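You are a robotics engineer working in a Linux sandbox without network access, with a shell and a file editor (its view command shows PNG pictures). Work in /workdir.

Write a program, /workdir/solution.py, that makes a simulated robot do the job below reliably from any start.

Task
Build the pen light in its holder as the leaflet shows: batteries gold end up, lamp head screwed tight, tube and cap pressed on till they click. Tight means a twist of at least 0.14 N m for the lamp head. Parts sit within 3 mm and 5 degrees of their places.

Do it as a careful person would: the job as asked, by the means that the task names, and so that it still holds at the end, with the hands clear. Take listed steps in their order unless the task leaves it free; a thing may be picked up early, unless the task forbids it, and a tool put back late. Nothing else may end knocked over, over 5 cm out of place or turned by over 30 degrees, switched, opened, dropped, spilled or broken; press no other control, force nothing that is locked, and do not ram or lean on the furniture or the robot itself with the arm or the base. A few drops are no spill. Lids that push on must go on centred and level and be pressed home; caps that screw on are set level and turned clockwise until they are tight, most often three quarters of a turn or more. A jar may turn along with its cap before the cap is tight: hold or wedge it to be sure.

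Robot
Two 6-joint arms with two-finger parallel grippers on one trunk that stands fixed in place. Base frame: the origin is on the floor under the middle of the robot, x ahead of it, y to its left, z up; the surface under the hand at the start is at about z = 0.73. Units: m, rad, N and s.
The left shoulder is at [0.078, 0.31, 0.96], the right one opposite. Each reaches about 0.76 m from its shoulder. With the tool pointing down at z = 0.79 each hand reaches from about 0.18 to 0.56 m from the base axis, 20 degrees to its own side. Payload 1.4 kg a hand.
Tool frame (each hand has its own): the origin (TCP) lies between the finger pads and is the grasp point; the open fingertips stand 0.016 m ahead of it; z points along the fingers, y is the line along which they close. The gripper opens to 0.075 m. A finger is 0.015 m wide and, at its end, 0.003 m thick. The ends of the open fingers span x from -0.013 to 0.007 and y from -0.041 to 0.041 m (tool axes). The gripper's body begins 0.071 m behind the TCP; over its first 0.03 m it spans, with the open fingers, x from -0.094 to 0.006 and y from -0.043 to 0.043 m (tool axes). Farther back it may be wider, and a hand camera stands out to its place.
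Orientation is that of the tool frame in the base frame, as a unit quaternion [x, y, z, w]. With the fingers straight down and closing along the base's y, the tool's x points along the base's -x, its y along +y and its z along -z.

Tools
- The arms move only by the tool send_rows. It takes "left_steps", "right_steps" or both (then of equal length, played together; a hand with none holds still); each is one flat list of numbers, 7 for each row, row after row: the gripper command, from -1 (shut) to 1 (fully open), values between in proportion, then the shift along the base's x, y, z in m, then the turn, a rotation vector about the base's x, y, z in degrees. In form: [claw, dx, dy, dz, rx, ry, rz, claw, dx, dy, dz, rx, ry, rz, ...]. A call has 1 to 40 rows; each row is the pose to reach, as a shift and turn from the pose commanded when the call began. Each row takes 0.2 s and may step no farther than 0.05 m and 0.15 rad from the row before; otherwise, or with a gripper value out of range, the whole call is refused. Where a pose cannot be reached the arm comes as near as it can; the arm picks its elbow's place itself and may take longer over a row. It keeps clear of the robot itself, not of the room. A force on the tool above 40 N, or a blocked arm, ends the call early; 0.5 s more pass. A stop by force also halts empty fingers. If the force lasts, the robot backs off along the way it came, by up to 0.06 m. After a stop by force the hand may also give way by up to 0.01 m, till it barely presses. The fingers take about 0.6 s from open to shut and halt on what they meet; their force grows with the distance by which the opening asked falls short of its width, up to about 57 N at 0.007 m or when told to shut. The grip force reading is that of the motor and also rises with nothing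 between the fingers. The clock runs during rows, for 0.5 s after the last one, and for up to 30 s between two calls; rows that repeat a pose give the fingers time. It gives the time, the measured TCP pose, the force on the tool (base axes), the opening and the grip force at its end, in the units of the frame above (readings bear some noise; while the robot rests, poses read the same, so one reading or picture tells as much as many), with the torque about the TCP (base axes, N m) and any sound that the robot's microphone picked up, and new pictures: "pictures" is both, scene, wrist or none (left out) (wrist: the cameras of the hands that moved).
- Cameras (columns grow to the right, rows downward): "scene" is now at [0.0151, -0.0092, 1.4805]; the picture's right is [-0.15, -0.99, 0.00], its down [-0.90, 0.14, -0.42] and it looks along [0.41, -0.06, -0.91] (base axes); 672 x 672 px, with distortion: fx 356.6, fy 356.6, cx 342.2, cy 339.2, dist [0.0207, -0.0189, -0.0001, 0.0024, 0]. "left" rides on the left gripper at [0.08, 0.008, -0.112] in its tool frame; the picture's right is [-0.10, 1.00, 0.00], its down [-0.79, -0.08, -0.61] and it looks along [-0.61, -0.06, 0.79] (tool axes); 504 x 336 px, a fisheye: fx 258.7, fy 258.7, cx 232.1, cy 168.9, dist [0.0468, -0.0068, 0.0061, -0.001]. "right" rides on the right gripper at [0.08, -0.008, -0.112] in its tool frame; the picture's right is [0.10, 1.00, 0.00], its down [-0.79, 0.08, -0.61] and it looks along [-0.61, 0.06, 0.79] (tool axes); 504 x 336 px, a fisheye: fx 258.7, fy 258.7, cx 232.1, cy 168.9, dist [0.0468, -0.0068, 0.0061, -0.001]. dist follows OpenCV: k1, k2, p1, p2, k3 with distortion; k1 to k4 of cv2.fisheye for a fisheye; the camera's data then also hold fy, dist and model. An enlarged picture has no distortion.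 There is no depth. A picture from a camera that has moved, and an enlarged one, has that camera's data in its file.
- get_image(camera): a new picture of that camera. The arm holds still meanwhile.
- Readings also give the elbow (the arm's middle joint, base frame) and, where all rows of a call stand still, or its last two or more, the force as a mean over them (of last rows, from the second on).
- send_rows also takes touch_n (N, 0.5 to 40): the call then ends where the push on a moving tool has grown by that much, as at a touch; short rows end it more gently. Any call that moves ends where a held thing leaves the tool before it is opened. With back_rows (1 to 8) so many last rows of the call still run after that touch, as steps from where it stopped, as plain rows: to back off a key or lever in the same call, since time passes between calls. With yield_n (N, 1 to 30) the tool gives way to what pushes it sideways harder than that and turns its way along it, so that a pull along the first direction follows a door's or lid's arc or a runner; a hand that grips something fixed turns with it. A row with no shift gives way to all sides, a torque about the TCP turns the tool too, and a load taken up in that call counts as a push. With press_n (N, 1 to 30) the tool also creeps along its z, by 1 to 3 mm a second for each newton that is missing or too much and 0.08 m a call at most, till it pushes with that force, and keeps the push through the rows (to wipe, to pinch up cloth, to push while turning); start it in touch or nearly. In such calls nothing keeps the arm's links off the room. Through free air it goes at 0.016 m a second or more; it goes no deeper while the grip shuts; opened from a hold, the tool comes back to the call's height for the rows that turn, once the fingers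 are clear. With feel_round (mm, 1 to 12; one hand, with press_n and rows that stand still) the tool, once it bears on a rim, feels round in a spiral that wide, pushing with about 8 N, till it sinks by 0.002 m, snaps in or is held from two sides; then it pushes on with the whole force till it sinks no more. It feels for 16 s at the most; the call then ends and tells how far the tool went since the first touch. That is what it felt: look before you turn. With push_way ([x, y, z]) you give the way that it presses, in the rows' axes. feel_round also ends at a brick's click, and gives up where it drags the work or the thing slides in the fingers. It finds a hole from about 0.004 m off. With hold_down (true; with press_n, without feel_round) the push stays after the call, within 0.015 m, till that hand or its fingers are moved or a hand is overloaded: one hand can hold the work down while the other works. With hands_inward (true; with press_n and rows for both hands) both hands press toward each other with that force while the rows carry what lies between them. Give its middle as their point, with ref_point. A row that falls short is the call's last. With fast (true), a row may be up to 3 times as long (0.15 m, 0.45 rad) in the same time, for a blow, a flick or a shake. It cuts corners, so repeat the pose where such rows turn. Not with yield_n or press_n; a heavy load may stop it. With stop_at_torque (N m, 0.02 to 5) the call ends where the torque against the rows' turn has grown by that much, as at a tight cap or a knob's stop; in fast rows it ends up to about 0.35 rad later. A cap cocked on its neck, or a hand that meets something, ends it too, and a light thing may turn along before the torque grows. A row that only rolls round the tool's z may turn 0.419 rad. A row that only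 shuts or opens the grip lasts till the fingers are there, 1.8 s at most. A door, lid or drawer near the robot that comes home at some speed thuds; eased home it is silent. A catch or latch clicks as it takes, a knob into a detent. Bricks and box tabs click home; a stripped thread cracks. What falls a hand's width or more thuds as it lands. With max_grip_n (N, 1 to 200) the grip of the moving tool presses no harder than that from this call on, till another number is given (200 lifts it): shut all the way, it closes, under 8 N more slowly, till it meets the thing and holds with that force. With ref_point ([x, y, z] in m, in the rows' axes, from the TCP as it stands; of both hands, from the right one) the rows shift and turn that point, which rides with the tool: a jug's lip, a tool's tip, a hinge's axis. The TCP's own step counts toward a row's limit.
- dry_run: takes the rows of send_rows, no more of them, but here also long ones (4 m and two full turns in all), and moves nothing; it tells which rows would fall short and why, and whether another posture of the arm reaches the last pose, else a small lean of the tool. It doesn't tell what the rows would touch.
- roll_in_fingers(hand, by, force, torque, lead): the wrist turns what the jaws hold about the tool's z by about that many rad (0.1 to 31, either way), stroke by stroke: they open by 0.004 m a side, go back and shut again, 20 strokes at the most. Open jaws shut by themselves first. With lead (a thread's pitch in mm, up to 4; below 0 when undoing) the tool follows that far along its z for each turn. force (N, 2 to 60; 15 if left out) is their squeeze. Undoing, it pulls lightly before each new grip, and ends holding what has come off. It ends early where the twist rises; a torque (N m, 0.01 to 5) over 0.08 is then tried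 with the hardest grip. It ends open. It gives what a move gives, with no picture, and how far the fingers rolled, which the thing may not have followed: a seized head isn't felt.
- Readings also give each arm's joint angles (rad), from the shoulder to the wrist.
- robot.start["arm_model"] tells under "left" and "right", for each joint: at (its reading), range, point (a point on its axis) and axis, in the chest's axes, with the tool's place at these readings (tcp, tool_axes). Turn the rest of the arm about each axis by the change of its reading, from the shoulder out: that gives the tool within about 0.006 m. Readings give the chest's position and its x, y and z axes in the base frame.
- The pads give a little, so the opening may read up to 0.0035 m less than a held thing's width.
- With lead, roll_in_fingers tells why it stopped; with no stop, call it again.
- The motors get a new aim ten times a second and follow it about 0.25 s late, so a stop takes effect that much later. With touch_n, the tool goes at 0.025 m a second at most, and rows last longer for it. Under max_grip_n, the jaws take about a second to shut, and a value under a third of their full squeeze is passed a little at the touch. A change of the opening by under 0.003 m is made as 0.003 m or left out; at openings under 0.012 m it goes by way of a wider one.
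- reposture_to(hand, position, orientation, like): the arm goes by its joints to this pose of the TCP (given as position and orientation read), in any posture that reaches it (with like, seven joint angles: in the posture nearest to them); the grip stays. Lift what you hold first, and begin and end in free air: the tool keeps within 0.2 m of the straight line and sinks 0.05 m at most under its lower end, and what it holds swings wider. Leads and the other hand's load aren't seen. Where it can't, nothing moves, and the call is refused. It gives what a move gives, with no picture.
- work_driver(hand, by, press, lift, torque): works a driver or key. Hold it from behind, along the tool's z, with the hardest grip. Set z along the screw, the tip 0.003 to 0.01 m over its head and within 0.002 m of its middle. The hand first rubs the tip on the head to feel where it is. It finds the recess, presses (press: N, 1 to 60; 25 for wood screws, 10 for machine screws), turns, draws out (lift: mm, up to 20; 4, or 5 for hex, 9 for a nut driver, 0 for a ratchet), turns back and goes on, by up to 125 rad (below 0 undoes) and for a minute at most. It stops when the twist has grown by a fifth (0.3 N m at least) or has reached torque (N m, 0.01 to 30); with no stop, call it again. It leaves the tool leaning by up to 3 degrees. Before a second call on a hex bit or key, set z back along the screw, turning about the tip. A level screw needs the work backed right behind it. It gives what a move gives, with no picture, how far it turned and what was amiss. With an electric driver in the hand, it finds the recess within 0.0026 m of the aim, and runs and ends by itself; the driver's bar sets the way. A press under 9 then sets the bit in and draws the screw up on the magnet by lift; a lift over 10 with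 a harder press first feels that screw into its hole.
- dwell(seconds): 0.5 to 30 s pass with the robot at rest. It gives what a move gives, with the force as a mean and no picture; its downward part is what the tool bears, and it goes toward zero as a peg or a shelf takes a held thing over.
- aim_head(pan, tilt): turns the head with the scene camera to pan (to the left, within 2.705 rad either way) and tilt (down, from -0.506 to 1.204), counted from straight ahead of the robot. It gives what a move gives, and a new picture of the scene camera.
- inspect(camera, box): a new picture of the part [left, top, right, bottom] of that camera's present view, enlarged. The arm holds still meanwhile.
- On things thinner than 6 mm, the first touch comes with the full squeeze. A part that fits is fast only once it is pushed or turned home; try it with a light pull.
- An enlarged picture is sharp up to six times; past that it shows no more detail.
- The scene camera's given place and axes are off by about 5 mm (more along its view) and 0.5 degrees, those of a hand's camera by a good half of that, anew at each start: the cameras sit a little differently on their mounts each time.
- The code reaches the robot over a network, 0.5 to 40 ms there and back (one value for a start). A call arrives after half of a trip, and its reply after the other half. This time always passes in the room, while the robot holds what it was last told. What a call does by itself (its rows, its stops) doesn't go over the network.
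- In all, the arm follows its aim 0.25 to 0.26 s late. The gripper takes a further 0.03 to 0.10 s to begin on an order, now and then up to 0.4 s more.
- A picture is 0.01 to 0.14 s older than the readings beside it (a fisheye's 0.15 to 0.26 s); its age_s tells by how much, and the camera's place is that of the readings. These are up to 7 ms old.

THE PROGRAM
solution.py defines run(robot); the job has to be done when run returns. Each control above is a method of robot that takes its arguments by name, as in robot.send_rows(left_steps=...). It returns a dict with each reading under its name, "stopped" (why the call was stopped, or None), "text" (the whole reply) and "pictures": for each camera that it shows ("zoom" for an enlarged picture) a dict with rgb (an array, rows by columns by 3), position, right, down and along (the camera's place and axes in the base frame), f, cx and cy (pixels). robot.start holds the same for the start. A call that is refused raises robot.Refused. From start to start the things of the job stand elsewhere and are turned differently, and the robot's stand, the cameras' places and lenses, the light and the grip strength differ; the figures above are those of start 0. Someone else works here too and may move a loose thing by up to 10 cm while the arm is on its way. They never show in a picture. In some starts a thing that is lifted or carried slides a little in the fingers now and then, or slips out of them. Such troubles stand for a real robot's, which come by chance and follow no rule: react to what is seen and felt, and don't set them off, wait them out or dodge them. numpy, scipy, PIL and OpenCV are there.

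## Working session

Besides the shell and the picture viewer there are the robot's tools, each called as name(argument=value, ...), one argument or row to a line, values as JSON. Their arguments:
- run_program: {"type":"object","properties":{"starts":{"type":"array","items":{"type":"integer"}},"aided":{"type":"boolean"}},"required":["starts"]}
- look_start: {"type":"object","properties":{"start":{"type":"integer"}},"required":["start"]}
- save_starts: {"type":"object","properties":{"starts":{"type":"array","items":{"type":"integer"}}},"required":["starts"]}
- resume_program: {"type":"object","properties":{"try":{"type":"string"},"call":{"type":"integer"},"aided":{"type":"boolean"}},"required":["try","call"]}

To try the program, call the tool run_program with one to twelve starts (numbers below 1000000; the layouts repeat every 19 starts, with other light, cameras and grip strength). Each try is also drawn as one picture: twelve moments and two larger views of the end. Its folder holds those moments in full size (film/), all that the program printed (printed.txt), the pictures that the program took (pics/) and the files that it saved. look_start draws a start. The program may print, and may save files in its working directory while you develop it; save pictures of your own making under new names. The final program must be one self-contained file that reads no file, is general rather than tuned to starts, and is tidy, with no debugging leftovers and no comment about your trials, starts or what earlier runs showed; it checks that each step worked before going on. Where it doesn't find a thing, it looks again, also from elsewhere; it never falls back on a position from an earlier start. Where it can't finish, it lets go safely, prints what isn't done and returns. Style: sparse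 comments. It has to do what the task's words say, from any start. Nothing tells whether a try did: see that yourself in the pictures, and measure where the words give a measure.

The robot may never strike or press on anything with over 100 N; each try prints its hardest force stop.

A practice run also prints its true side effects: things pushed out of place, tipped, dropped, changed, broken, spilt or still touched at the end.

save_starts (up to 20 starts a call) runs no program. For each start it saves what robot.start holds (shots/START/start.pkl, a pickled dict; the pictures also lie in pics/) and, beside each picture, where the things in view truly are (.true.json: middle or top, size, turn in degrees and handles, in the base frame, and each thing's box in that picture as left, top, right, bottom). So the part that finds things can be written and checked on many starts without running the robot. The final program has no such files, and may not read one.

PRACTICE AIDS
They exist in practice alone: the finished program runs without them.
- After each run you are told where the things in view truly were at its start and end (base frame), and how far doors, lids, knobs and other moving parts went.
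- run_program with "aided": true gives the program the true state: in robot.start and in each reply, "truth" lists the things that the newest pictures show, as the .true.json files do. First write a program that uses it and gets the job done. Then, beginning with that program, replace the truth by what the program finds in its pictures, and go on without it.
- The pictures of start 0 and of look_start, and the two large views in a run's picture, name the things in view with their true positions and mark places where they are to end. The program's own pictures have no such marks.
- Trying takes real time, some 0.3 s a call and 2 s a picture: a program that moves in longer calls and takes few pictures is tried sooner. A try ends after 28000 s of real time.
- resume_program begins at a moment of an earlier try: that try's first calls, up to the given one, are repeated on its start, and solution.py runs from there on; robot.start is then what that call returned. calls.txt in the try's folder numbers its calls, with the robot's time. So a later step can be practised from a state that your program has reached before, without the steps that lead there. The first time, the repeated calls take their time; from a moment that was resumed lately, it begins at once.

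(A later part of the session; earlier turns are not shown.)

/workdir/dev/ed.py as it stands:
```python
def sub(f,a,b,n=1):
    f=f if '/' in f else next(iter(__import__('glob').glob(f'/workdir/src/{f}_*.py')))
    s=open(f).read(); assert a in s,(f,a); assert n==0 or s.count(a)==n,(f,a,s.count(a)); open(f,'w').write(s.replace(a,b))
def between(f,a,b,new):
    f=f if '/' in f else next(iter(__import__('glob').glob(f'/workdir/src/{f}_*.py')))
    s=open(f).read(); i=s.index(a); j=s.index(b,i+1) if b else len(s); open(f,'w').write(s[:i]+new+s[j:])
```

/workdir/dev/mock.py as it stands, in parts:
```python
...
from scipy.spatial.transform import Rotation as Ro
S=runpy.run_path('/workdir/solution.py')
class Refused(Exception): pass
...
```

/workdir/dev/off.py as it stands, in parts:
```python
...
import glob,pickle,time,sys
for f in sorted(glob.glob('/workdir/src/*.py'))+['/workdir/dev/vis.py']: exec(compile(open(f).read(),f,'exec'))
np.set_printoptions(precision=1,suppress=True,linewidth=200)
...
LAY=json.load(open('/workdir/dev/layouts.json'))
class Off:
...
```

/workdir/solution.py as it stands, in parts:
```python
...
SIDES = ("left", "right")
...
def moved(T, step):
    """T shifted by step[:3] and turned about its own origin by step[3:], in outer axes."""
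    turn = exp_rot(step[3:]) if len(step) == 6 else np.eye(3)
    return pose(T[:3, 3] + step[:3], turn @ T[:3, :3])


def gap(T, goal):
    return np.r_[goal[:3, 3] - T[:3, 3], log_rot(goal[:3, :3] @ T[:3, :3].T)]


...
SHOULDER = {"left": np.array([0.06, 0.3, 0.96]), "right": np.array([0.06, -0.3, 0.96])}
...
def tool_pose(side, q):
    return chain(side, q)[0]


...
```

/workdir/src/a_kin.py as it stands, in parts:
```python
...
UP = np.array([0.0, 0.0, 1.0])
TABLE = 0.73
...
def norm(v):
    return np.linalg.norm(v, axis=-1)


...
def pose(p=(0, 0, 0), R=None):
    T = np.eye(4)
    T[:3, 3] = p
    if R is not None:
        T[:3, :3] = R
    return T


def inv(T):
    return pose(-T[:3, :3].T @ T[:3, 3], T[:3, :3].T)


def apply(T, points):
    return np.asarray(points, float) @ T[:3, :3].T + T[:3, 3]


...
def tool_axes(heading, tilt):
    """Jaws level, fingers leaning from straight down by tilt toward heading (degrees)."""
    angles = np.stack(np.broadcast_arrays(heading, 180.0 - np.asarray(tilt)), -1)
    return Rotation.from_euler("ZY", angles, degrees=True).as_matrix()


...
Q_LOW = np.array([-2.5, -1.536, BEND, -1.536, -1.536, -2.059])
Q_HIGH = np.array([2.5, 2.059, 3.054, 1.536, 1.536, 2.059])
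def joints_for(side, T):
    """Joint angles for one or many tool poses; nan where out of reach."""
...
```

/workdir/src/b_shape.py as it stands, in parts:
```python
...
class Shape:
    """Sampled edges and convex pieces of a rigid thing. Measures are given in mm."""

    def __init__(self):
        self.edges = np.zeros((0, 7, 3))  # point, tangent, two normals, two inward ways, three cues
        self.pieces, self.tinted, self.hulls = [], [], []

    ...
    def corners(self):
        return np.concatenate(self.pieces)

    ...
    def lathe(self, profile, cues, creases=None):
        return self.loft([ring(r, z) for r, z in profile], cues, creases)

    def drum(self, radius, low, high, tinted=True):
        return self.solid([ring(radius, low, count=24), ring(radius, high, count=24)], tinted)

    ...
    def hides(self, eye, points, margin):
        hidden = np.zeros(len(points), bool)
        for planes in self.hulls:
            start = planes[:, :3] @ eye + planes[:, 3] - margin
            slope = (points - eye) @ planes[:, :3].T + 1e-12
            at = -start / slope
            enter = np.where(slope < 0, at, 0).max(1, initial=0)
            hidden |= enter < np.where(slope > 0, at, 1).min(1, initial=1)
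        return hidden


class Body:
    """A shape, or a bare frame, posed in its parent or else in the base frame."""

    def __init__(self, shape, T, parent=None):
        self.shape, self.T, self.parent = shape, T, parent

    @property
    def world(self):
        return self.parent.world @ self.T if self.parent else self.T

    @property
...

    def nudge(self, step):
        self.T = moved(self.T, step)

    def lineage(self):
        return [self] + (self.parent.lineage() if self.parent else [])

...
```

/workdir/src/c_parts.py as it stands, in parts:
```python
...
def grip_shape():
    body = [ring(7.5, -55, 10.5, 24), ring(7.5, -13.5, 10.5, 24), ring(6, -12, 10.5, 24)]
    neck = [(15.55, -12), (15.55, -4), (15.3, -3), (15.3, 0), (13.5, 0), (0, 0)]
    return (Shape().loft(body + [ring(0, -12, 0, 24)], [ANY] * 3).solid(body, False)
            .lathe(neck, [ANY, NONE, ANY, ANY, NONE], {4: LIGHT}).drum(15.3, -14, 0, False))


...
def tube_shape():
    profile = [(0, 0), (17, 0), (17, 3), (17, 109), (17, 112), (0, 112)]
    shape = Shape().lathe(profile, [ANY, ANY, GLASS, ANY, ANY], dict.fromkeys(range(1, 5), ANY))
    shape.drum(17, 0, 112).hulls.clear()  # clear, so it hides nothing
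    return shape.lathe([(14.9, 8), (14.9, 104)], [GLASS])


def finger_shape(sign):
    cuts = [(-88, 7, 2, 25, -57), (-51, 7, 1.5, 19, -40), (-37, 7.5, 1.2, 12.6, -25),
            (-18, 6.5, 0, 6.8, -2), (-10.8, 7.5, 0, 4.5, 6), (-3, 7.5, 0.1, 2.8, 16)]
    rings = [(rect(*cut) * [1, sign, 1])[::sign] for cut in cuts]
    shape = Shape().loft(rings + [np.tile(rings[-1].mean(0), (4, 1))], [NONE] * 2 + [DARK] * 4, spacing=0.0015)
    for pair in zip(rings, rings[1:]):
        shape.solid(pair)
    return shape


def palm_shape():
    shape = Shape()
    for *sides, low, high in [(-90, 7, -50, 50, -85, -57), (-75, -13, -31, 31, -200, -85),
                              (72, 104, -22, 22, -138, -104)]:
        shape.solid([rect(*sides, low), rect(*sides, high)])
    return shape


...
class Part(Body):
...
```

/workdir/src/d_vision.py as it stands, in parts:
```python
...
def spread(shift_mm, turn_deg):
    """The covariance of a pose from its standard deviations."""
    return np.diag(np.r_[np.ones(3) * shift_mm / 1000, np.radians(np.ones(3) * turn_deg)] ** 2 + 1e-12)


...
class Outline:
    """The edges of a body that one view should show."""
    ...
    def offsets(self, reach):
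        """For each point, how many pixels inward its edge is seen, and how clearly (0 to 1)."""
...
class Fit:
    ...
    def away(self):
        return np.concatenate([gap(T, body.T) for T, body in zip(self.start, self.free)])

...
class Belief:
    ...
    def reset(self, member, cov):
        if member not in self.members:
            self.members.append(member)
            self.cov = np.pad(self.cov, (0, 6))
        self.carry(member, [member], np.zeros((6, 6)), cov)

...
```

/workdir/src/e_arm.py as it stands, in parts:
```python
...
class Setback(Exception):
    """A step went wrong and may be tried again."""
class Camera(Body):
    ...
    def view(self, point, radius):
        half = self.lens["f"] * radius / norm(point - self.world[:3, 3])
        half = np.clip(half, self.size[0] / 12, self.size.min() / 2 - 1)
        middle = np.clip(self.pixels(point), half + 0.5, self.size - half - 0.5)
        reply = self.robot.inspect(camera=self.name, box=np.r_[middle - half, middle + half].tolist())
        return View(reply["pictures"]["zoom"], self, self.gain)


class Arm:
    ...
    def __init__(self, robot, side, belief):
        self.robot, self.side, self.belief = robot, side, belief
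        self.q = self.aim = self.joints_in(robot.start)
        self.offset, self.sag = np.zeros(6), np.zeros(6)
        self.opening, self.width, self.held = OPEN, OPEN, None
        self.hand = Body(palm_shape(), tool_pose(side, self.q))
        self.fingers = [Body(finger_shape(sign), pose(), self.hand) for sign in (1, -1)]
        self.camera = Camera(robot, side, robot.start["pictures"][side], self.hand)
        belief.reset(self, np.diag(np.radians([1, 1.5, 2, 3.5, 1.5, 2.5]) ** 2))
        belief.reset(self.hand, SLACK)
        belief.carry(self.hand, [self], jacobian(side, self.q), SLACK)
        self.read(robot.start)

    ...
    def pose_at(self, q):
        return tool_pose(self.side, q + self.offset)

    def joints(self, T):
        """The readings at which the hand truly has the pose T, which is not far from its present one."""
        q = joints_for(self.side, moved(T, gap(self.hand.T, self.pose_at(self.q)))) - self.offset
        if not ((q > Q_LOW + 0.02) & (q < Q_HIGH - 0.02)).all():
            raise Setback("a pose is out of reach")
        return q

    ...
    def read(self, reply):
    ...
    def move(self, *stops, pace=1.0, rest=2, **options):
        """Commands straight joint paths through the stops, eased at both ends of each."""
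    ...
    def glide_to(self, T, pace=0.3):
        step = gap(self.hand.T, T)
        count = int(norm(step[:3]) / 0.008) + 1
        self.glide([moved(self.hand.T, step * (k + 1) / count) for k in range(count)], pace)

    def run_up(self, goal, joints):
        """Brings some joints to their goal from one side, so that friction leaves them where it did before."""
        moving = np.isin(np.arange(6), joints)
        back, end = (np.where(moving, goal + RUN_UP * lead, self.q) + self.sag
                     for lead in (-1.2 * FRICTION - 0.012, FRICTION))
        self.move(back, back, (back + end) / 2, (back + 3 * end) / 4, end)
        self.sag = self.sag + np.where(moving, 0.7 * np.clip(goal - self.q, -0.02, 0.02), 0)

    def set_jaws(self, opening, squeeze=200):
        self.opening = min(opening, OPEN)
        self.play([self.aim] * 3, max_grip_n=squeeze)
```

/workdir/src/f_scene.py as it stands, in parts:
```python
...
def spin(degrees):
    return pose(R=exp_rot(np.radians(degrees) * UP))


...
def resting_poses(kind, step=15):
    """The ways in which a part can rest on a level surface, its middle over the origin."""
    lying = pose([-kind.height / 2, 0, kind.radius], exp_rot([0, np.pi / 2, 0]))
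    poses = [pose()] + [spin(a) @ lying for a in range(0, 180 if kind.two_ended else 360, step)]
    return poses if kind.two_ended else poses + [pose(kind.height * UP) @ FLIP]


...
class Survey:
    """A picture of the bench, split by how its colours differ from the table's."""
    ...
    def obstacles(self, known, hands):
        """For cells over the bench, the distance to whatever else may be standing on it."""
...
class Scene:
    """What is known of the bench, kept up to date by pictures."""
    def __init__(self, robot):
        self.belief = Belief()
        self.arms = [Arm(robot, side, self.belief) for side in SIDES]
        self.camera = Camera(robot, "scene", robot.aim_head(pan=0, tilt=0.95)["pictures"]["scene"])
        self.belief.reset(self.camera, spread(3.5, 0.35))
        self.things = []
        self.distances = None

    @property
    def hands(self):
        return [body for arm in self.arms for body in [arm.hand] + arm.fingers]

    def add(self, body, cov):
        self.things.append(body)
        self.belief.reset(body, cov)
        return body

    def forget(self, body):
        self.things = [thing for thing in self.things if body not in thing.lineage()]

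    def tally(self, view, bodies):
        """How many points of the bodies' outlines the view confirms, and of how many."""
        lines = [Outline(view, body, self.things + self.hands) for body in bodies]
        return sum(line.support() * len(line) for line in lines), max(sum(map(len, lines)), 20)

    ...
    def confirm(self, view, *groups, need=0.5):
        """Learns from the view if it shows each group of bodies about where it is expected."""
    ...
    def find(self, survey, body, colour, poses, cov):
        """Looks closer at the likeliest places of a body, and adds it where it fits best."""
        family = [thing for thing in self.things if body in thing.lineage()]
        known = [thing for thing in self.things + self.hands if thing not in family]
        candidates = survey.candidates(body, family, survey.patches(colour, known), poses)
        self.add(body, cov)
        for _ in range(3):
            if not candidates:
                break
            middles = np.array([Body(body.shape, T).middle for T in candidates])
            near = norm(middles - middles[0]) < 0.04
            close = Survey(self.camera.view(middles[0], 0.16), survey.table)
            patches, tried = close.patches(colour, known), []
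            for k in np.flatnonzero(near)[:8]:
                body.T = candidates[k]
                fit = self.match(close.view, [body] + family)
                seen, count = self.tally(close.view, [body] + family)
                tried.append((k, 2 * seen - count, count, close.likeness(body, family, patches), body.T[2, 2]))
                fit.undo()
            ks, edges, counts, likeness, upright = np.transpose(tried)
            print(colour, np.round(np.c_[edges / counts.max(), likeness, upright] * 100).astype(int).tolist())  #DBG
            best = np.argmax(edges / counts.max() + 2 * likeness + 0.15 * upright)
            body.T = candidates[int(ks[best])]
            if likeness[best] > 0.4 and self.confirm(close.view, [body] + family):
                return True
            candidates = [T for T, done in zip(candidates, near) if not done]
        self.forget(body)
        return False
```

View /workdir/tmp/a.png

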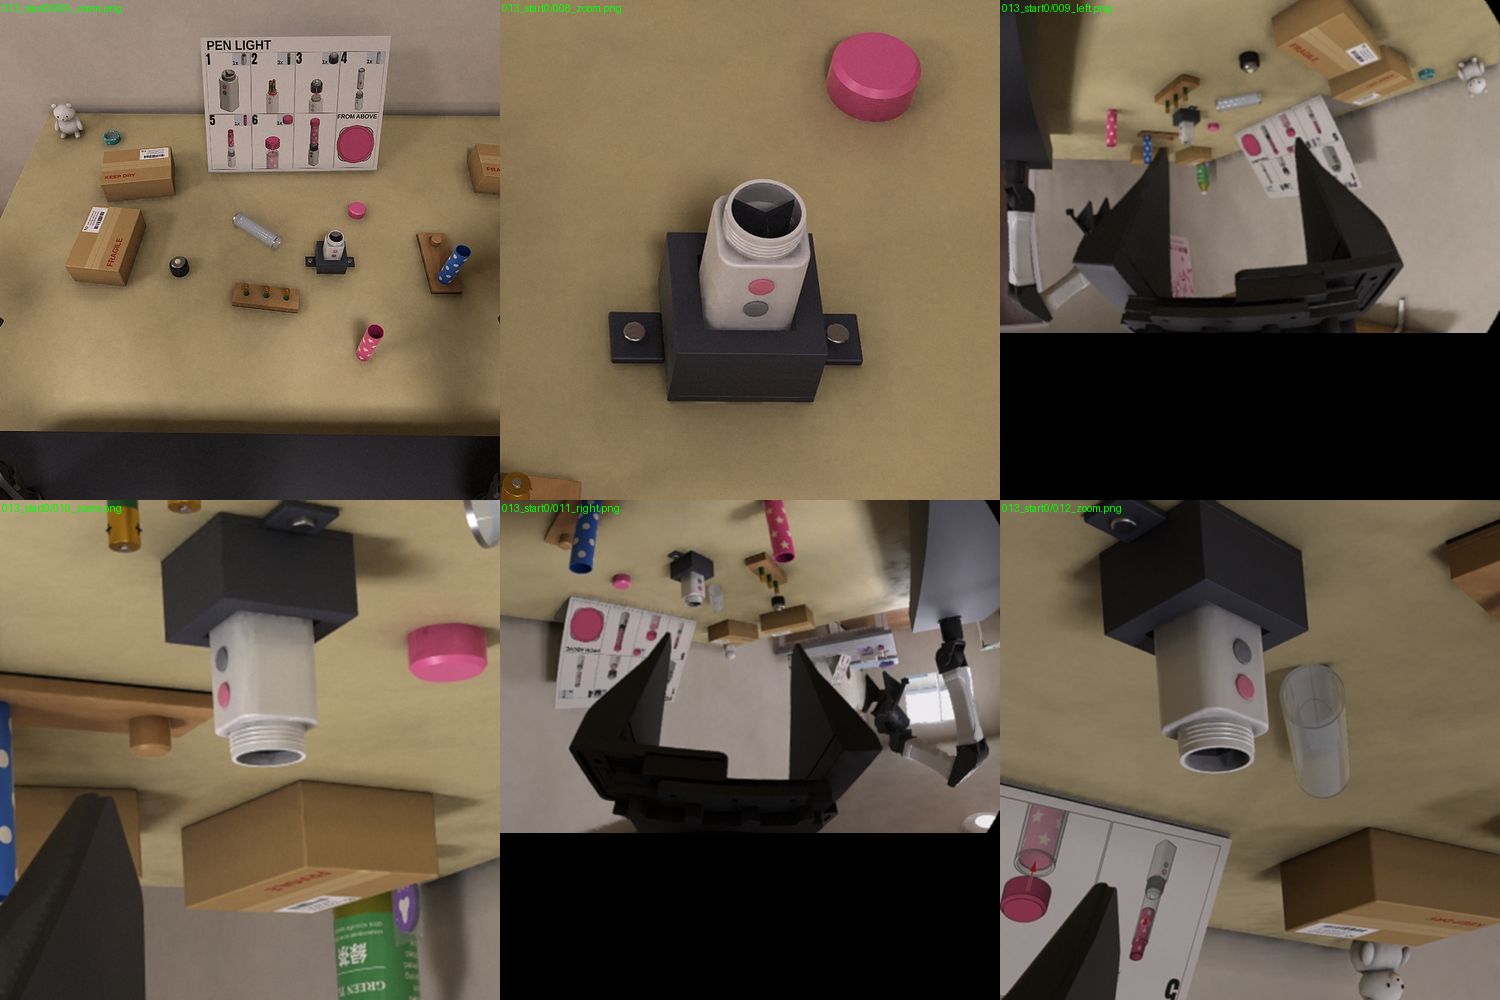

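```bash
cd /workdir && python3 - <<'E'
exec(open('dev/ed.py').read())
sub('b','''    def __init__(self):
        self.edges = np.zeros''','''    def __init__(self, opaque=True):
        self.opaque = opaque
        self.edges = np.zeros''')
sub('b','''        for planes in self.hulls:
            start''','''        for planes in self.hulls * self.opaque:
            start''')
sub('b','''        return hidden

''','''        return hidden

    def distance(self, points):
        return np.min([(points @ planes[:, :3].T + planes[:, 3]).max(-1) for planes in self.hulls], 0)

    def cloud(self, spacing):
        """Points that fill the shape, among them its corners."""
        share = np.linspace(0, 0.5, 5)[:, None, None, None]
        points = np.concatenate([(share * p + (1 - share) * p[:, None]).reshape(-1, 3) for p in self.pieces])
        spaced = np.unique(np.round(points / spacing), axis=0, return_index=True)[1]
        return np.unique(np.r_[self.corners, points[spaced]], axis=0)

''')
sub('b','''    def nudge(self, step):
        self.T = moved''','''    @property
    def radius(self):
        return norm(np.ptp(self.shape.corners, axis=0)) / 2

    def nudge(self, step):
        self.T = moved''')
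between('c','    shape = Shape().lathe(profile, [ANY, ANY, GLASS','def finger_shape','''    shape = Shape(opaque=False).lathe(profile, [ANY, ANY, GLASS, ANY, ANY], dict.fromkeys(range(1, 5), ANY))
    return shape.lathe([(14.9, 8), (14.9, 104)], [GLASS]).drum(17, 0, 112)


''')
sub('c','''                              (72, 104, -22, 22, -138, -104)]:''','''                              (72, 104, -22, 22, -138, -104), (-13, 72, -15, 15, -150, -128)]:''')
sub('e','''        belief.reset(self.hand, SLACK)
''','''        belief.reset(self.hand, SLACK)
        belief.reset(self.camera, spread(2, 0.25))
''')
sub('f','''            print(colour, np.round(np.c_[edges / counts.max(), likeness, upright] * 100).astype(int).tolist())  #DBG
''','')
E
cat > src/g_plan.py <<'E'


# ---------------------------------------------------------------- planning grasps and ways

SPIN_STEP = 6
SPINS = np.array([spin(angle) for angle in range(0, 360, SPIN_STEP)])
PALM_POINTS, FINGER_POINTS = palm_shape().cloud(0.022), finger_shape(1).cloud(0.02)
HOVER = 0.035


def raised(T, height):
    return pose(height * UP) @ T


def hand_points(opening):
    finger = FINGER_POINTS + [0, opening / 2, 0]
    return np.r_[PALM_POINTS, finger, finger * [1, -1, 1]]


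def wide_enough(kind):
    return 2 * kind.radius + 0.02


def ways_round(kind, T):
    """Poses that differ from T only by the part's symmetry."""
    ends = [pose(), pose(kind.height * UP) @ FLIP] if kind.two_ended else [pose()]
    return np.concatenate([T @ end @ SPINS for end in ends])


def grasps(kind):
    """Tool poses in the part's frame, each with its cost."""
    for height, pad, cost in kind.holds:
        for tilt in range(-180, 180, 5):
            R = tool_axes(0, tilt)
            grasp = pose(height * UP - R @ pad, R)
            if kind.shape.distance(apply(grasp, PALM_POINTS)).min() > 0.01:
                yield grasp, cost


class Planner:
    def __init__(self, scene):
        self.scene = scene

    def room(self, points, ignored):
        """How far the points lie from the table and from whatever is on it."""
        scene = self.scene
        cells = np.moveaxis((points - np.r_[BENCH[0], TABLE]) / CELL, -1, 0)
        free = ndimage.map_coordinates(scene.distances, cells, order=1, mode="nearest")
        free = np.minimum(free, points[..., 2] - TABLE)
        for body in scene.things + scene.hands:
            if not any(link in ignored for link in body.lineage()):
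                near = norm(points - body.middle) < body.radius + 0.04
                free[near] = np.minimum(free[near], body.shape.distance(apply(inv(body.world), points[near])))
        return free

    def strain(self, arm, poses):
        """A cost that grows as the joints near their limits, at the poses or hovering over them."""
        q = np.array([joints_for(arm.side, raised(poses, height)) for height in (0, HOVER)]) - arm.offset
        margin = np.nan_to_num(np.minimum(q - Q_LOW, Q_HIGH - q)).min(0) - [0, 0, 0.15, 0, 0.1, 0]
        cost = 25 * (np.maximum(0.4 - margin, 0) ** 2).sum(-1) + 0.3 * q[0, :, 4] ** 2
        return np.where(margin.min(-1) > 0.08, cost, np.inf)

    def costs(self, arm, poses, part):
        """The strain of each tool pose, and a cost for coming close to anything but the part."""
        cost = self.strain(arm, poses)
        fine = np.isfinite(cost)
        if fine.any():
            local = hand_points(wide_enough(part.kind))
            points = local @ poses[fine, :3, :3].transpose(0, 2, 1) + poses[fine, None, :3, 3]
            spare = (self.room(points, [arm.hand, part]) / (0.001 + 0.07 * norm(local - PAD_END))).min(1)
            cost[fine] += np.where(spare > 0.5, 3 * np.maximum(2 - spare, 0) ** 2, np.inf)
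        return cost

    def carry(self, part, start, goals, sweep=0):
        """The best way to bring a part to one of the goals, and to turn it clockwise there by sweep degrees.

        Gives the cost, the arm, the grasp, and the part's poses at both ends; or None."""
        starts, options = ways_round(part.kind, start), []
        for arm in self.scene.arms:
            for grasp, cost in grasps(part.kind):
                lower_end = apply(inv(grasp @ arm.camera.T), np.zeros(3))
                cost += 15 * np.clip(-np.arctan2(lower_end[1], lower_end[2]) - 0.5, 0, 0.4)
                least = cost + self.strain(arm, starts @ grasp).min() + self.strain(arm, goals @ grasp).min()
                options.append((least, cost, arm, grasp))
        best = (np.inf,)
        for least, cost, arm, grasp in sorted(options, key=lambda option: option[0]):
            if least >= best[0]:
                break
            taking, leaving = (self.costs(arm, poses @ grasp, part) for poses in (starts, goals))
            leaving = np.max([np.roll(leaving, k) for k in range(sweep // SPIN_STEP + 1)], 0)
            cost += taking.min() + leaving.min()
            if cost < best[0]:
                best = cost, arm, grasp, starts[taking.argmin()], goals[leaving.argmin()]
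        return best if len(best) > 1 else None

    def route(self, arm, goal):
        """Joint stops that lead to the goal, with the arm lifted at the shoulder as far as is needed."""
        local = hand_points(arm.width)
        if arm.held:
            local = np.r_[local, apply(arm.held.T, arm.held.shape.cloud(0.015))]

        def clearance(q):
            return self.room(apply(arm.pose_at(q), local), [arm.hand]).min()

        ends = [(arm.pose_at(q)[:3, 3], clearance(q)) for q in (arm.q, goal)]

        def shortfall(a, b, count):
            poses = np.array([arm.pose_at(q) for q in np.linspace(a, b, count)])
            points = local @ poses[:, :3, :3].transpose(0, 2, 1) + poses[:, None, :3, 3]
            wanted = np.min([clear - 0.004 + 0.15 * norm(poses[:, :3, 3] - end) for end, clear in ends], 0)
            return max((np.minimum(wanted, 0.035) - self.room(points, [arm.hand]).min(1)).max(), 0)

        lifts = np.outer([0, 0.08, 0.18, 0.3, 0.45, 0.65], [0, -1, 0, 0, 0, 0])
        outs, ins = ([(q + lift, shortfall(q, q + lift, 8), -lift[1]) for lift in lifts] for q in (arm.q, goal))
        routes = [(max(bad_out, bad_in, shortfall(a, b, 24)) + 0.003 * (up + down), a, b)
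                  for a, bad_out, up in outs for b, bad_in, down in ins]
        return [*min(routes, key=lambda route: route[0])[1:], goal]
E
cat > dev/plan_test.py <<'E'
exec(open('/workdir/dev/off.py').read().split("if __name__")[0])
def truth_scene(k):
    S=Scene(Off(0)); S.distances=np.ones((2,2,2)); tr={}
    for n in (k,k+19,k+38):
        for f in glob.glob(f'shots/{n}/pics/*.true.json'):
            j=json.load(open(f))
            for x in (j if isinstance(j,list) else j['things']): tr.setdefault(x['name'],x)
    for x in (LAY[str(k)] if isinstance(LAY,dict) else LAY[k]): tr.setdefault(x['name'],x)
    at=lambda nm: pose([*tr[nm]['centre'][:2],TABLE])
    H=S.add(Body(HOLDER,pose([0.045,.23,0])@at('blue liner')),spread(1,1)); G=S.add(Body(grip_shape(),NECK,H),spread(1,1))
    S.add(Part(LINER,at('blue liner')),spread(1,1))
    P={K.name:S.add(Part(K,at(K.name)@(spin(tr[K.name]['yaw'])@resting_poses(K)[1] if K is TUBE else pose())),spread(1,1)) for K in (HEAD,TUBE,LINER,CAP)}
    B=[]
    if 'battery block' in tr:
        b=S.add(Body(BLOCK,at('battery block')@spin(tr['battery block']['yaw'])),spread(1,1)); B=[S.add(Part(BATTERY,T,b),spread(1,1)) for T in SLOTS]
    for a,m in zip(S.arms,(1,-1)):
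        a.hand.T=pose([.29,m*.385,.99],tool_axes(-m*52,45)); a.q=joints_for(a.side,a.hand.T)
    return S,G,B,P
if __name__=='__main__':
  for k in range(19):
    S,G,B,P=truth_scene(k); pl=Planner(S); o=[]; t=time.time()
    for p,z,sw in [(b,-.025,0) for b in B[:1]]+[(P['lamp head'],-.012,60),(P['clear tube'],.011,0),(P['pink liner'],.047,0),(P['end cap'],.107,0)]:
        if p.kind is HEAD: [S.forget(b) for b in B]
        r=pl.carry(p,p.world,raised(G.world,z)@SPINS,sw)
        if r:
            c,a,g,s,e=r; o.append(f"{a.side[0]} {c:4.1f} t{np.degrees(np.arctan2(g[0,2],-g[2,2])):4.0f} h{apply(g,PAD)[2]*1e3:3.0f}")
        else: o.append('-'*17)
        p.T,p.parent=raised(G.world,z-(.027 if p.kind in(LINER,BATTERY) else 0)),None
    print(f'{k:2}',' | '.join(o),round(time.time()-t,1))
E
python3 dev/plan_test.py
```

```text
 0 r  1.0 t  15 h 43 | r  1.0 t  45 h 15 | ----------------- | r  0.0 t  30 h 90 | r  2.0 t  35 h 17 2.0
 1 r  1.0 t  30 h 43 | l  0.8 t  30 h 15 | r  0.2 t  85 h 50 | r  0.6 t  40 h 90 | r  2.0 t  40 h 17 1.8
 2 l  1.0 t  30 h 43 | l  0.9 t  35 h 15 | l  0.5 t -60 h 50 | r  0.7 t  40 h 90 | l  2.0 t  40 h 17 1.7
 3 l  1.0 t  40 h 43 | l  0.9 t  45 h 15 | ----------------- | l  1.1 t  45 h 90 | l  2.0 t  45 h 17 1.8
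 4 r  0.6 t  25 h 15 | ----------------- | r  0.2 t  35 h 90 | l  2.0 t  45 h 17 1.5
 5 l  1.0 t  45 h 43 | r  0.9 t  45 h 15 | r  4.0 t  90 h 50 | r  1.0 t  40 h 90 | r  2.0 t  45 h 17 1.9
 6 r  1.0 t  20 h 43 | r  0.8 t  30 h 15 | r  0.0 t  80 h 50 | r  0.2 t  35 h 90 | r  2.0 t  35 h 17 1.6
 7 r  0.3 t  15 h 15 | r  0.0 t  80 h 50 | r  0.2 t  35 h 90 | r  2.0 t  35 h 17 1.1
 8 l  1.0 t  35 h 43 | r  0.6 t  25 h 15 | r  0.2 t  85 h 50 | r  1.5 t  50 h 90 | l  2.0 t  45 h 17 1.4
 9 l  0.6 t  25 h 15 | r  8.0 t -50 h 50 | l  0.5 t  40 h 90 | r  2.0 t  45 h 17 1.6
10 r  1.0 t  25 h 43 | l  3.6 t  50 h 25 | r  6.2 t -55 h 95 | r  0.0 t  30 h 90 | r  2.0 t  30 h 17 2.0
11 r  1.0 t  25 h 43 | r  1.3 t  45 h 15 | r  0.3 t  80 h 50 | r  0.0 t  30 h 90 | r  2.0 t  30 h 17 1.5
12 l  1.0 t  35 h 43 | r  0.6 t  25 h 15 | ----------------- | r  0.2 t  35 h 90 | l  2.0 t  45 h 17 1.9
13 r  1.0 t  20 h 43 | r  2.9 t  50 h 25 | r  6.4 t -40 h 95 | r  0.0 t  30 h 90 | r  2.0 t  45 h 17 1.9
14 l  1.0 t  35 h 43 | ----------------- | r  0.0 t  80 h 50 | r  0.2 t  35 h 90 | r  2.0 t  35 h 17 1.4
15 r  1.0 t  50 h 43 | l  3.0 t  50 h 25 | r  0.0 t  90 h 50 | r  1.8 t  55 h 90 | r  8.4 t  50 h 17 1.4
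16 l  1.0 t  35 h 43 | r  0.6 t  25 h 15 | r  0.0 t  80 h 50 | r  1.1 t  45 h 90 | r  2.0 t  35 h 17 1.5
17 l  1.0 t  30 h 43 | l  0.8 t  30 h 15 | ----------------- | r  0.6 t  40 h 90 | l  2.0 t  40 h 17 1.9
18 r  1.0 t  30 h 43 | r  0.8 t  30 h 15 | r  6.9 t  75 h 50 | r  1.8 t  55 h 90 | r  2.0 t  40 h 17 2.2
```

```bash
cd /workdir && cat > src/h_job.py <<'E'


# ---------------------------------------------------------------- handling parts

ON_TABLE = spread([4, 4, 0.1], [0.2, 0.2, 6])
IN_HAND = spread([2, 0.3, 2], [0.7, 2.5, 0.7])
CHAMBERS = [spin(angle) @ pose([0.0075, 0, 0]) for angle in (0, 120, 240)]


class Job:
    def __init__(self, robot):
        self.scene = Scene(robot)
        self.planner = Planner(self.scene)
        self.holder = Body(HOLDER, pose([0.55, 0, TABLE]))
        self.grip = Body(grip_shape(), NECK, self.holder)
        self.block = Body(BLOCK, pose())
        self.batteries = [Part(BATTERY, slot, self.block) for slot in SLOTS]
        self.head, self.tube, self.liner, self.cap = (Part(kind, pose()) for kind in (HEAD, TUBE, LINER, CAP))

    def other(self, arm):
        return next(other for other in self.scene.arms if other is not arm)

    def rest_joints(self, arm):
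        """Out of the way, with the hand's camera on the holder."""
        place = np.array([0.29, np.sign(SHOULDER[arm.side][1]) * 0.385, 0.99])
        way = self.holder.T[:3, 3] - place
        return joints_for(arm.side, pose(place, tool_axes(np.degrees(np.arctan2(way[1], way[0])), 45))) - arm.offset

    def see(self, camera, *groups, margin=0.025, need=0.5):
        """Takes a close picture of groups of bodies, and learns from it if they are there."""
        points = np.concatenate([apply(body.world, body.shape.corners) for group in groups for body in group])
        middle = (points.min(0) + points.max(0)) / 2
        return self.scene.confirm(camera.view(middle, norm(points - middle).max() + margin), *groups, need=need)

    def prepare(self):
        scene = self.scene
        for arm in scene.arms:
            scene.confirm(arm.camera.view(apply(arm.hand.T, [0, 0, -0.015]), 0.07), arm.fingers, need=0.3)
            arm.move(self.rest_joints(arm))
        survey = Survey(scene.camera.view(np.array([0.5, 0, TABLE]), 0.56))
        scene.find(survey, self.liner, "pink", resting_poses(LINER), ON_TABLE)
        scene.add(self.grip, spread(0.3, 0.5))
        scene.find(survey, self.holder, "dark", [spin(a) for a in range(-90, 90, 10)], ON_TABLE)
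        for battery in self.batteries:
            scene.add(battery, spread([0.4, 0.4, 0.1], 1.5))
        scene.find(survey, self.block, "block", [spin(a) for a in range(0, 180, 10)], ON_TABLE)
        for part in (self.head, self.tube, self.cap):
            scene.find(survey, part, part.kind.colour, resting_poses(part.kind), ON_TABLE)
        scene.distances = survey.obstacles(scene.things, scene.hands)
        for arm in scene.arms:
            scene.confirm(arm.camera.view(self.holder.middle, 0.2), list(scene.things))

    def travel(self, arm, goal):
        *stops, goal = self.planner.route(arm, goal)
        before = next(q for q in stops[::-1] + [arm.q] if (q != goal).any())
        arm.move(*stops, goal + arm.sag + FRICTION * np.sign(goal - before + 1e-3 * (goal - arm.q)))

    def take(self, arm, part, grasp, start):
        scene, kind = self.scene, part.kind
        turn = inv(part.world) @ start
        family = [thing for thing in scene.things if thing.lineage()[-1] is part.lineage()[-1]]
        arm.set_jaws(wide_enough(kind))
        self.travel(arm, arm.joints(raised(start @ grasp, HOVER)))
        if not self.see(arm.camera, family):
            raise Setback(f"the {kind.name} is not where it was")
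        for height in (0.02, 0):
            arm.glide_to(raised(part.world @ turn @ grasp, height))
        for _ in range(3):
            if not self.see(arm.camera, [part]):
                raise Setback(f"the {kind.name} is not between the fingers")
            note("grasp error", gap(arm.hand.T, part.world @ turn @ grasp))  #DBG
            if norm(gap(arm.hand.T, part.world @ turn @ grasp)[:3]) < 0.002:
                break
            arm.run_up(arm.joints(part.world @ turn @ grasp), range(6))
        arm.set_jaws(0, kind.squeeze)
        note("width", arm.width)  #DBG
        part.T, part.parent, arm.held = inv(arm.hand.T) @ part.world @ turn, arm.hand, part
        scene.belief.reset(part, IN_HAND)
        arm.glide_to(raised(arm.hand.T, HOVER))
        part.T = inv(grasp)
        self.see(arm.camera, [part], margin=0.015)
        note("in hand", gap(inv(grasp), part.T))  #DBG

    def line_up(self, arm, base, seat, height):
        """Brings the held part's lower end over its seat, so that lowering the shoulder sets it in."""
        part = arm.held
        for _ in range(6):
            goal = arm.joints(base.world @ seat @ inv(part.T))
            tip = part.world[:3, 3]
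            rates = arm.rates(tip)
            down = rates[:, 1] / -rates[2, 1]
            miss = apply(base.world, seat[:3, 3]) - tip
            above, miss = -miss[2], (miss + miss[2] * down)[:2]
            lean = norm(np.cross(part.world[:3, 2], base.world[:3, 2]))
            note("  miss", miss, "above", above, "lean", round(np.degrees(lean), 1))  #DBG
            if abs(above - height) > 0.003 or lean > 0.025 or norm(miss) > 0.002:
                arm.run_up(goal + [0, height / rates[2, 1], 0, 0, 0, 0], range(6))
            elif norm(miss) > 0.0003:
                trim = np.linalg.solve((rates + np.outer(down, rates[2]))[:2, 3:5], miss)
                arm.run_up(arm.q + [0, 0, 0, *trim, 0], [3, 4])
            else:
                break

    def lower(self, arm, distance):
        rate = arm.rates(arm.hand.T[:3, 3])[2, 1]
        still = arm.q + arm.sag
        arm.move(still, still + [0, FRICTION[1] - distance / rate, 0, 0, 0, 0], pace=0.1)

    def load(self, battery, chamber):
        scene = self.scene
        goals = raised(self.grip.world @ chamber, -0.02) @ SPINS
        _, arm, grasp, start, goal = self.planner.carry(battery, battery.world, goals)
        seat = raised(inv(self.grip.world) @ goal, 0.02)
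        self.take(arm, battery, grasp, start)
        self.travel(arm, arm.joints(raised(self.grip.world @ seat, 0.025) @ inv(battery.T)))
        for _ in range(2):
            for camera in (arm.camera, self.other(arm).camera):
                self.see(camera, [self.grip], [battery], margin=0.01)
            self.line_up(arm, self.grip, seat, 0.005)
        self.lower(arm, 0.011)
        note("entered", gap(self.grip.world @ seat, battery.world))  #DBG
        arm.glide_to(raised(self.grip.world @ seat, -0.022) @ inv(battery.T))
        note("down", gap(self.grip.world @ seat, battery.world))  #DBG
        arm.set_jaws(0.02)
        arm.held = None
        scene.forget(battery)
        arm.glide_to(raised(arm.hand.T, 0.02))
        self.travel(arm, self.rest_joints(arm))
        self.see(scene.camera, [self.grip])


def run(robot):
    job = Job(robot)
    job.prepare()
    for battery, chamber in zip(job.batteries, CHAMBERS):
        job.load(battery, chamber)
E
cat > dev/hooks.py <<'E'

# ======== development hooks
import time as _time, traceback as _tb, pickle as _pk
from PIL import Image as _Image
_S = dict(n=0, t=0, truth={}, job=None)
def _fmt(x):
    if isinstance(x, np.ndarray):
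        k = np.array([1e3] * 3 + [57.3] * 3)[:len(x)]
        return "[" + " ".join(f"{v:.1f}" for v in x * k) + "]"
    if isinstance(x, float) and abs(x) < 0.099 and x: return f"{x * 1e3:.1f}mm"
    if isinstance(x, float): return f"{x:.2f}"
    return str(x)
def note(*a): print(f"{_S['t']:.0f}s", *map(_fmt, a))
def mrad(q): return str(np.round(np.array(q) * 1e3).astype(int).tolist())
def _overlay(view, bodies, occ):
    im = np.clip(view.rgb, 0, 255).astype(np.uint8).copy()
    for b in bodies:
        o = Outline(view, b, occ)
        if not len(o): continue
        off, cl = o.offsets(1.5)
        for u, f, c in zip(o.pixels, off, cl):
            cv2.circle(im, tuple(np.round(u * 8).astype(int).tolist()), 9, (0, 255, 0) if abs(f) < 1.5 and c > .15 else (255, 0, 0), -1, cv2.LINE_AA, 3)
    return im[::-1, ::-1] if view.camera.world[2, 1] > 0 else im
_confirm = Scene.confirm
def _c(self, view, *groups, **k):
    b = groups[-1][0]; before = inv(view.camera.world) @ b.world; keep = [(m, m.T) for m in self.belief.members if hasattr(m, 'T')]
    snap = {}
    def match(v, *g):
        f = Scene.match(self, v, *g)
        snap['im'] = _overlay(view, sum(groups, []), self.things + self.hands); snap['t'] = [self.tally(view, g) for g in groups]
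        snap['d'] = view.camera.world[:3, :3] @ gap(before, inv(view.camera.world) @ b.world)[:3]; snap['chi'] = f.away() @ f.prior @ f.away()
        return f
    self.match = match
    try: ok = _confirm(self, view, *groups, **k)
    finally: del self.match
    _S['n'] += 1
    _Image.fromarray(snap['im']).save(f"v{_S['n']:03}.jpg", quality=88)
    note(f"   v{_S['n']} {view.camera.name[0]} {b.kind.name[-5:] if hasattr(b, 'kind') else ''}", *[f"{a / n:.2f}/{n}" for a, n in snap['t']], snap['d'], f"chi {snap['chi']:.0f}", "" if ok else "REJECTED")
    return ok
Scene.confirm = _c
class _Robot:
    def __init__(s, r): s.r = r; s.start = r.start; s.Refused = r.Refused
    def __getattr__(s, name):
        def call(**k):
            r = getattr(s.r, name)(**k); _S['t'] = r.get('time', _S['t'])
            if r.get('truth'): _S['truth'] = r['truth']
            if name not in ('inspect', 'aim_head', 'get_image'):
                ex = [l for l in r['text'].split('\n') if l and not l.startswith(('left_', 'left joints', 'right_', 'right joints', 'chest', 'head', 'time'))]
                ex = [l for l in ex if l not in _S.setdefault('said', set()) or 'ound' in l or 'stop' in l]; _S['said'].update(ex)
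                if ex: note('TEXT', ' | '.join(ex)[:300])
            return r
        return call
_run = run
def run(robot):
    t = _time.process_time()
    try: _run(_Robot(robot))
    except Exception: print(_tb.format_exc()[-900:])
    note('cpu', int(_time.process_time() - t))
E
cat > dev/build.py <<'E'
import glob,sys,re
s=''.join(open(f).read() for f in sorted(glob.glob('/workdir/src/*.py')))
if 'final' in sys.argv: s=''.join(l for l in s.splitlines(True) if '#DBG' not in l)
else:
    s+=open('/workdir/dev/hooks.py').read()
    s=s.replace('''def note(*a): print(f"{_S['t']:.0f}s", *map(_fmt, a))''','''def note(*a): print(f"{_S['t']:.0f}s", *map(_fmt, a), file=open('log.txt', 'a'))''')
    for f in sys.argv[1:]: s+=open(f).read()
compile(s,'s','exec'); open('/workdir/solution.py','w').write(s); print(len(s.splitlines()),'lines')
E
python3 dev/build.py
```

```text
1210 lines
```

run_program(
  starts=[0,2],
)

```text
start 0: the program ran to its end; ended at 5 s after 3 calls; force stops 0; side effects: none; picture: runs/014_start0/film.png
truly, at the start (base frame, m): slim battery middle [0.447, 0.026, 0.757], turned -97.0 degrees; slim battery middle [0.443, -0.014, 0.757], turned -97.0 degrees; slim battery middle [0.438, -0.054, 0.757], turned -97.0 degrees; pink liner middle [0.33, -0.195, 0.78], turned -147.0 degrees; lamp head middle [0.513, 0.167, 0.748], turned -172.0 degrees; clear tube middle [0.607, 0.007, 0.747], turned 142.0 degrees; end cap middle [0.674, -0.224, 0.739], turned -150.0 degrees; battery block middle [0.443, -0.014, 0.739], turned -97.0 degrees; pen light grip middle [0.535, -0.15, 0.777], turned -90.0 degrees; blue liner middle [0.49, -0.38, 0.79], turned -90.0 degrees; small parcel middle [0.555, 0.32, 0.76], turned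 -6.0 degrees; peg block middle [0.535, -0.38, 0.744], turned -90.0 degrees
truly, at the end (base frame, m): slim battery middle [0.447, 0.026, 0.757], turned -97.0 degrees; slim battery middle [0.443, -0.014, 0.757], turned -97.0 degrees; slim battery middle [0.438, -0.054, 0.757], turned -97.0 degrees; pink liner middle [0.33, -0.195, 0.78], turned -147.0 degrees; lamp head middle [0.513, 0.167, 0.748], turned -172.0 degrees; clear tube middle [0.607, 0.007, 0.747], turned 142.0 degrees; end cap middle [0.674, -0.224, 0.739], turned -150.0 degrees; battery block middle [0.443, -0.014, 0.739], turned -97.0 degrees; pen light grip middle [0.535, -0.15, 0.777], turned -90.0 degrees; blue liner middle [0.49, -0.38, 0.79], turned -90.0 degrees; small parcel middle [0.555, 0.32, 0.76], turned -6.0 degrees; peg block middle [0.535, -0.38, 0.744], turned -90.0 degrees
Traceback (most recent call last):
  File "solution.py", line 1208, in run
    try: _run(_Robot(robot))
         ~~~~^^^^^^^^^^^^^^^
  File "solution.py", line 1150, in run
    job.prepare()
    ~~~~~~~~~~~^^
  File "solution.py", line 1055, in prepare
    arm.move(self.rest_joints(arm))
    ~~~~~~~~^^^^^^^^^^^^^^^^^^^^^^^
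  File "solution.py", line 700, in move
    self.play(path[1:] + path[-1:] * rest, **options)
    ~~~~~~~~~^^^^^^^^^^^^^^^^^^^^^^^^^^^^^^^^^^^^^^^^
  File "solution.py", line 684, in play
    reply = self.robot.send_rows(**{self.side + "_steps": [float(x) for x in rows]}, **options)
  File "solution.py", line 1201, in call
    ex = [l for l in ex if l not in _S.setdefault('said', set()) or 'ound' in l or 'stop' in l]; _S['said'].update(ex)
                                                                                                 ~~^^^^^^^^
KeyError: 'said'

start 2: the program ran to its end; ended at 6 s after 3 calls; force stops 0; side effects: none; picture: runs/014_start2/film.png
truly, at the start (base frame, m): slim battery middle [0.459, 0.2, 0.757], turned -81.0 degrees; slim battery middle [0.466, 0.16, 0.757], turned -81.0 degrees; slim battery middle [0.472, 0.121, 0.757], turned -81.0 degrees; pink liner middle [0.642, -0.197, 0.78], turned 102.0 degrees; lamp head middle [0.639, 0.11, 0.748], turned 146.0 degrees; clear tube middle [0.551, 0.131, 0.747], turned 11.0 degrees; end cap middle [0.363, 0.077, 0.739], turned 20.0 degrees; battery block middle [0.466, 0.16, 0.739], turned -81.0 degrees; blue liner middle [0.49, -0.23, 0.79], turned -90.0 degrees; pen light grip middle [0.535, 0.0, 0.777], turned -90.0 degrees; small parcel middle [0.575, -0.48, 0.76], turned 7.0 degrees; peg block middle [0.535, -0.23, 0.744], turned -90.0 degrees; small parcel middle [0.555, 0.47, 0.76], turned -6.0 degrees
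truly, at the end (base frame, m): slim battery middle [0.459, 0.2, 0.757], turned -81.0 degrees; slim battery middle [0.466, 0.16, 0.757], turned -81.0 degrees; slim battery middle [0.472, 0.121, 0.757], turned -81.0 degrees; pink liner middle [0.642, -0.197, 0.78], turned 102.0 degrees; lamp head middle [0.639, 0.11, 0.748], turned 146.0 degrees; clear tube middle [0.551, 0.131, 0.747], turned 11.0 degrees; end cap middle [0.363, 0.077, 0.739], turned 20.0 degrees; blue liner middle [0.49, -0.23, 0.79], turned -90.0 degrees; small parcel middle [0.555, 0.47, 0.76], turned -6.0 degrees; small parcel middle [0.575, -0.48, 0.76], turned 7.0 degrees; battery block middle [0.466, 0.16, 0.739], turned -81.0 degrees; peg block middle [0.535, -0.23, 0.744], turned -90.0 degrees
Traceback (most recent call last):
  File "solution.py", line 1208, in run
    try: _run(_Robot(robot))
         ~~~~^^^^^^^^^^^^^^^
  File "solution.py", line 1150, in run
    job.prepare()
    ~~~~~~~~~~~^^
  File "solution.py", line 1055, in prepare
    arm.move(self.rest_joints(arm))
    ~~~~~~~~^^^^^^^^^^^^^^^^^^^^^^^
  File "solution.py", line 700, in move
    self.play(path[1:] + path[-1:] * rest, **options)
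    ~~~~~~~~~^^^^^^^^^^^^^^^^^^^^^^^^^^^^^^^^^^^^^^^^
  File "solution.py", line 684, in play
    reply = self.robot.send_rows(**{self.side + "_steps": [float(x) for x in rows]}, **options)
  File "solution.py", line 1201, in call
    ex = [l for l in ex if l not in _S.setdefault('said', set()) or 'ound' in l or 'stop' in l]; _S['said'].update(ex)
                                                                                                 ~~^^^^^^^^
KeyError: 'said'
```

```bash
cd /workdir && sed -i "s/_S = dict(n=0, t=0, truth={}, job=None)/_S = dict(n=0, t=0, truth={}, job=None, said=set())/" dev/hooks.py && cat > dev/mock.py <<'E'
# runs the built solution.py on a kinematic stand-in, to catch plain errors
import os,sys
exec(open('/workdir/dev/off.py').read().split("if __name__")[0])
class Mock(Off):
    class Refused(Exception): pass
    def __init__(s,n):
        Off.__init__(s,n); s.r={k:v for k,v in s.start.items() if k!='pictures'}; s.r.update(stopped=None,text=''); s.T={}
        for side in SIDES:
            j=s.r[side+'_joint angles']; m=1 if side=='right' else -1; s.T[side]=tool_pose(side,np.array([m*j[0],j[1],j[3],j[4],m*(np.pi/2-j[5]),m*j[6]]))
    def send_rows(s,**k):
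        for side in SIDES:
            if side+'_steps' not in k: continue
            rows=np.reshape(k[side+'_steps'],(-1,7)); T0=P=s.T[side]; assert 0<len(rows)<=40
            for r in rows:
                T=moved(T0,np.r_[r[1:4],np.radians(r[4:])]); g=gap(P,T); P=T; assert norm(g[:3])<=.05 and norm(g[3:])<=.15 and abs(r[0])<=1,g
            s.T[side]=T; q=joints_for(side,T); m=1 if side=='right' else -1
            s.r[side+'_joint angles']=[m*q[0],q[1],0,q[2],q[3],np.pi/2-m*q[4],m*q[5]]; s.r[side+'_width']=max((r[0]+1)/2*.075,G['_S'].get('w',0)); s.r['time']+=.5+.2*len(rows); s.r[side+'_position']=T[:3,3]
        return dict(s.r)
    def inspect(s,camera,box): return {**Off.inspect(s,camera,box),**s.r}
    def dwell(s,seconds): return dict(s.r)
os.chdir('/workdir'); m=Mock(int(sys.argv[1]) if len(sys.argv)>1 else 0); G={}
exec(compile(open('solution.py').read(),'/workdir/solution.py','exec'),G)
os.makedirs('tmp/mock',exist_ok=True); os.chdir('tmp/mock'); os.system('rm -f *')
G['FRICTION']*=0.01
c=G['Scene'].confirm; G['Scene'].confirm=lambda self,view,*g,**k: c(self,view,*g,**k) if view.camera.name=='scene' and m.r['time']<15 else True
if os.path.exists('/workdir/dev/mock_extra.py'): exec(open('/workdir/dev/mock_extra.py').read())
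G['run'](m); os.system('tail -n 2 log.txt')
E
python3 dev/build.py && python3 dev/mock.py
```

```text
1210 lines
95s down [0.1 0.0 -22.0 0.0 -0.0 0.0]
103s cpu 8
```

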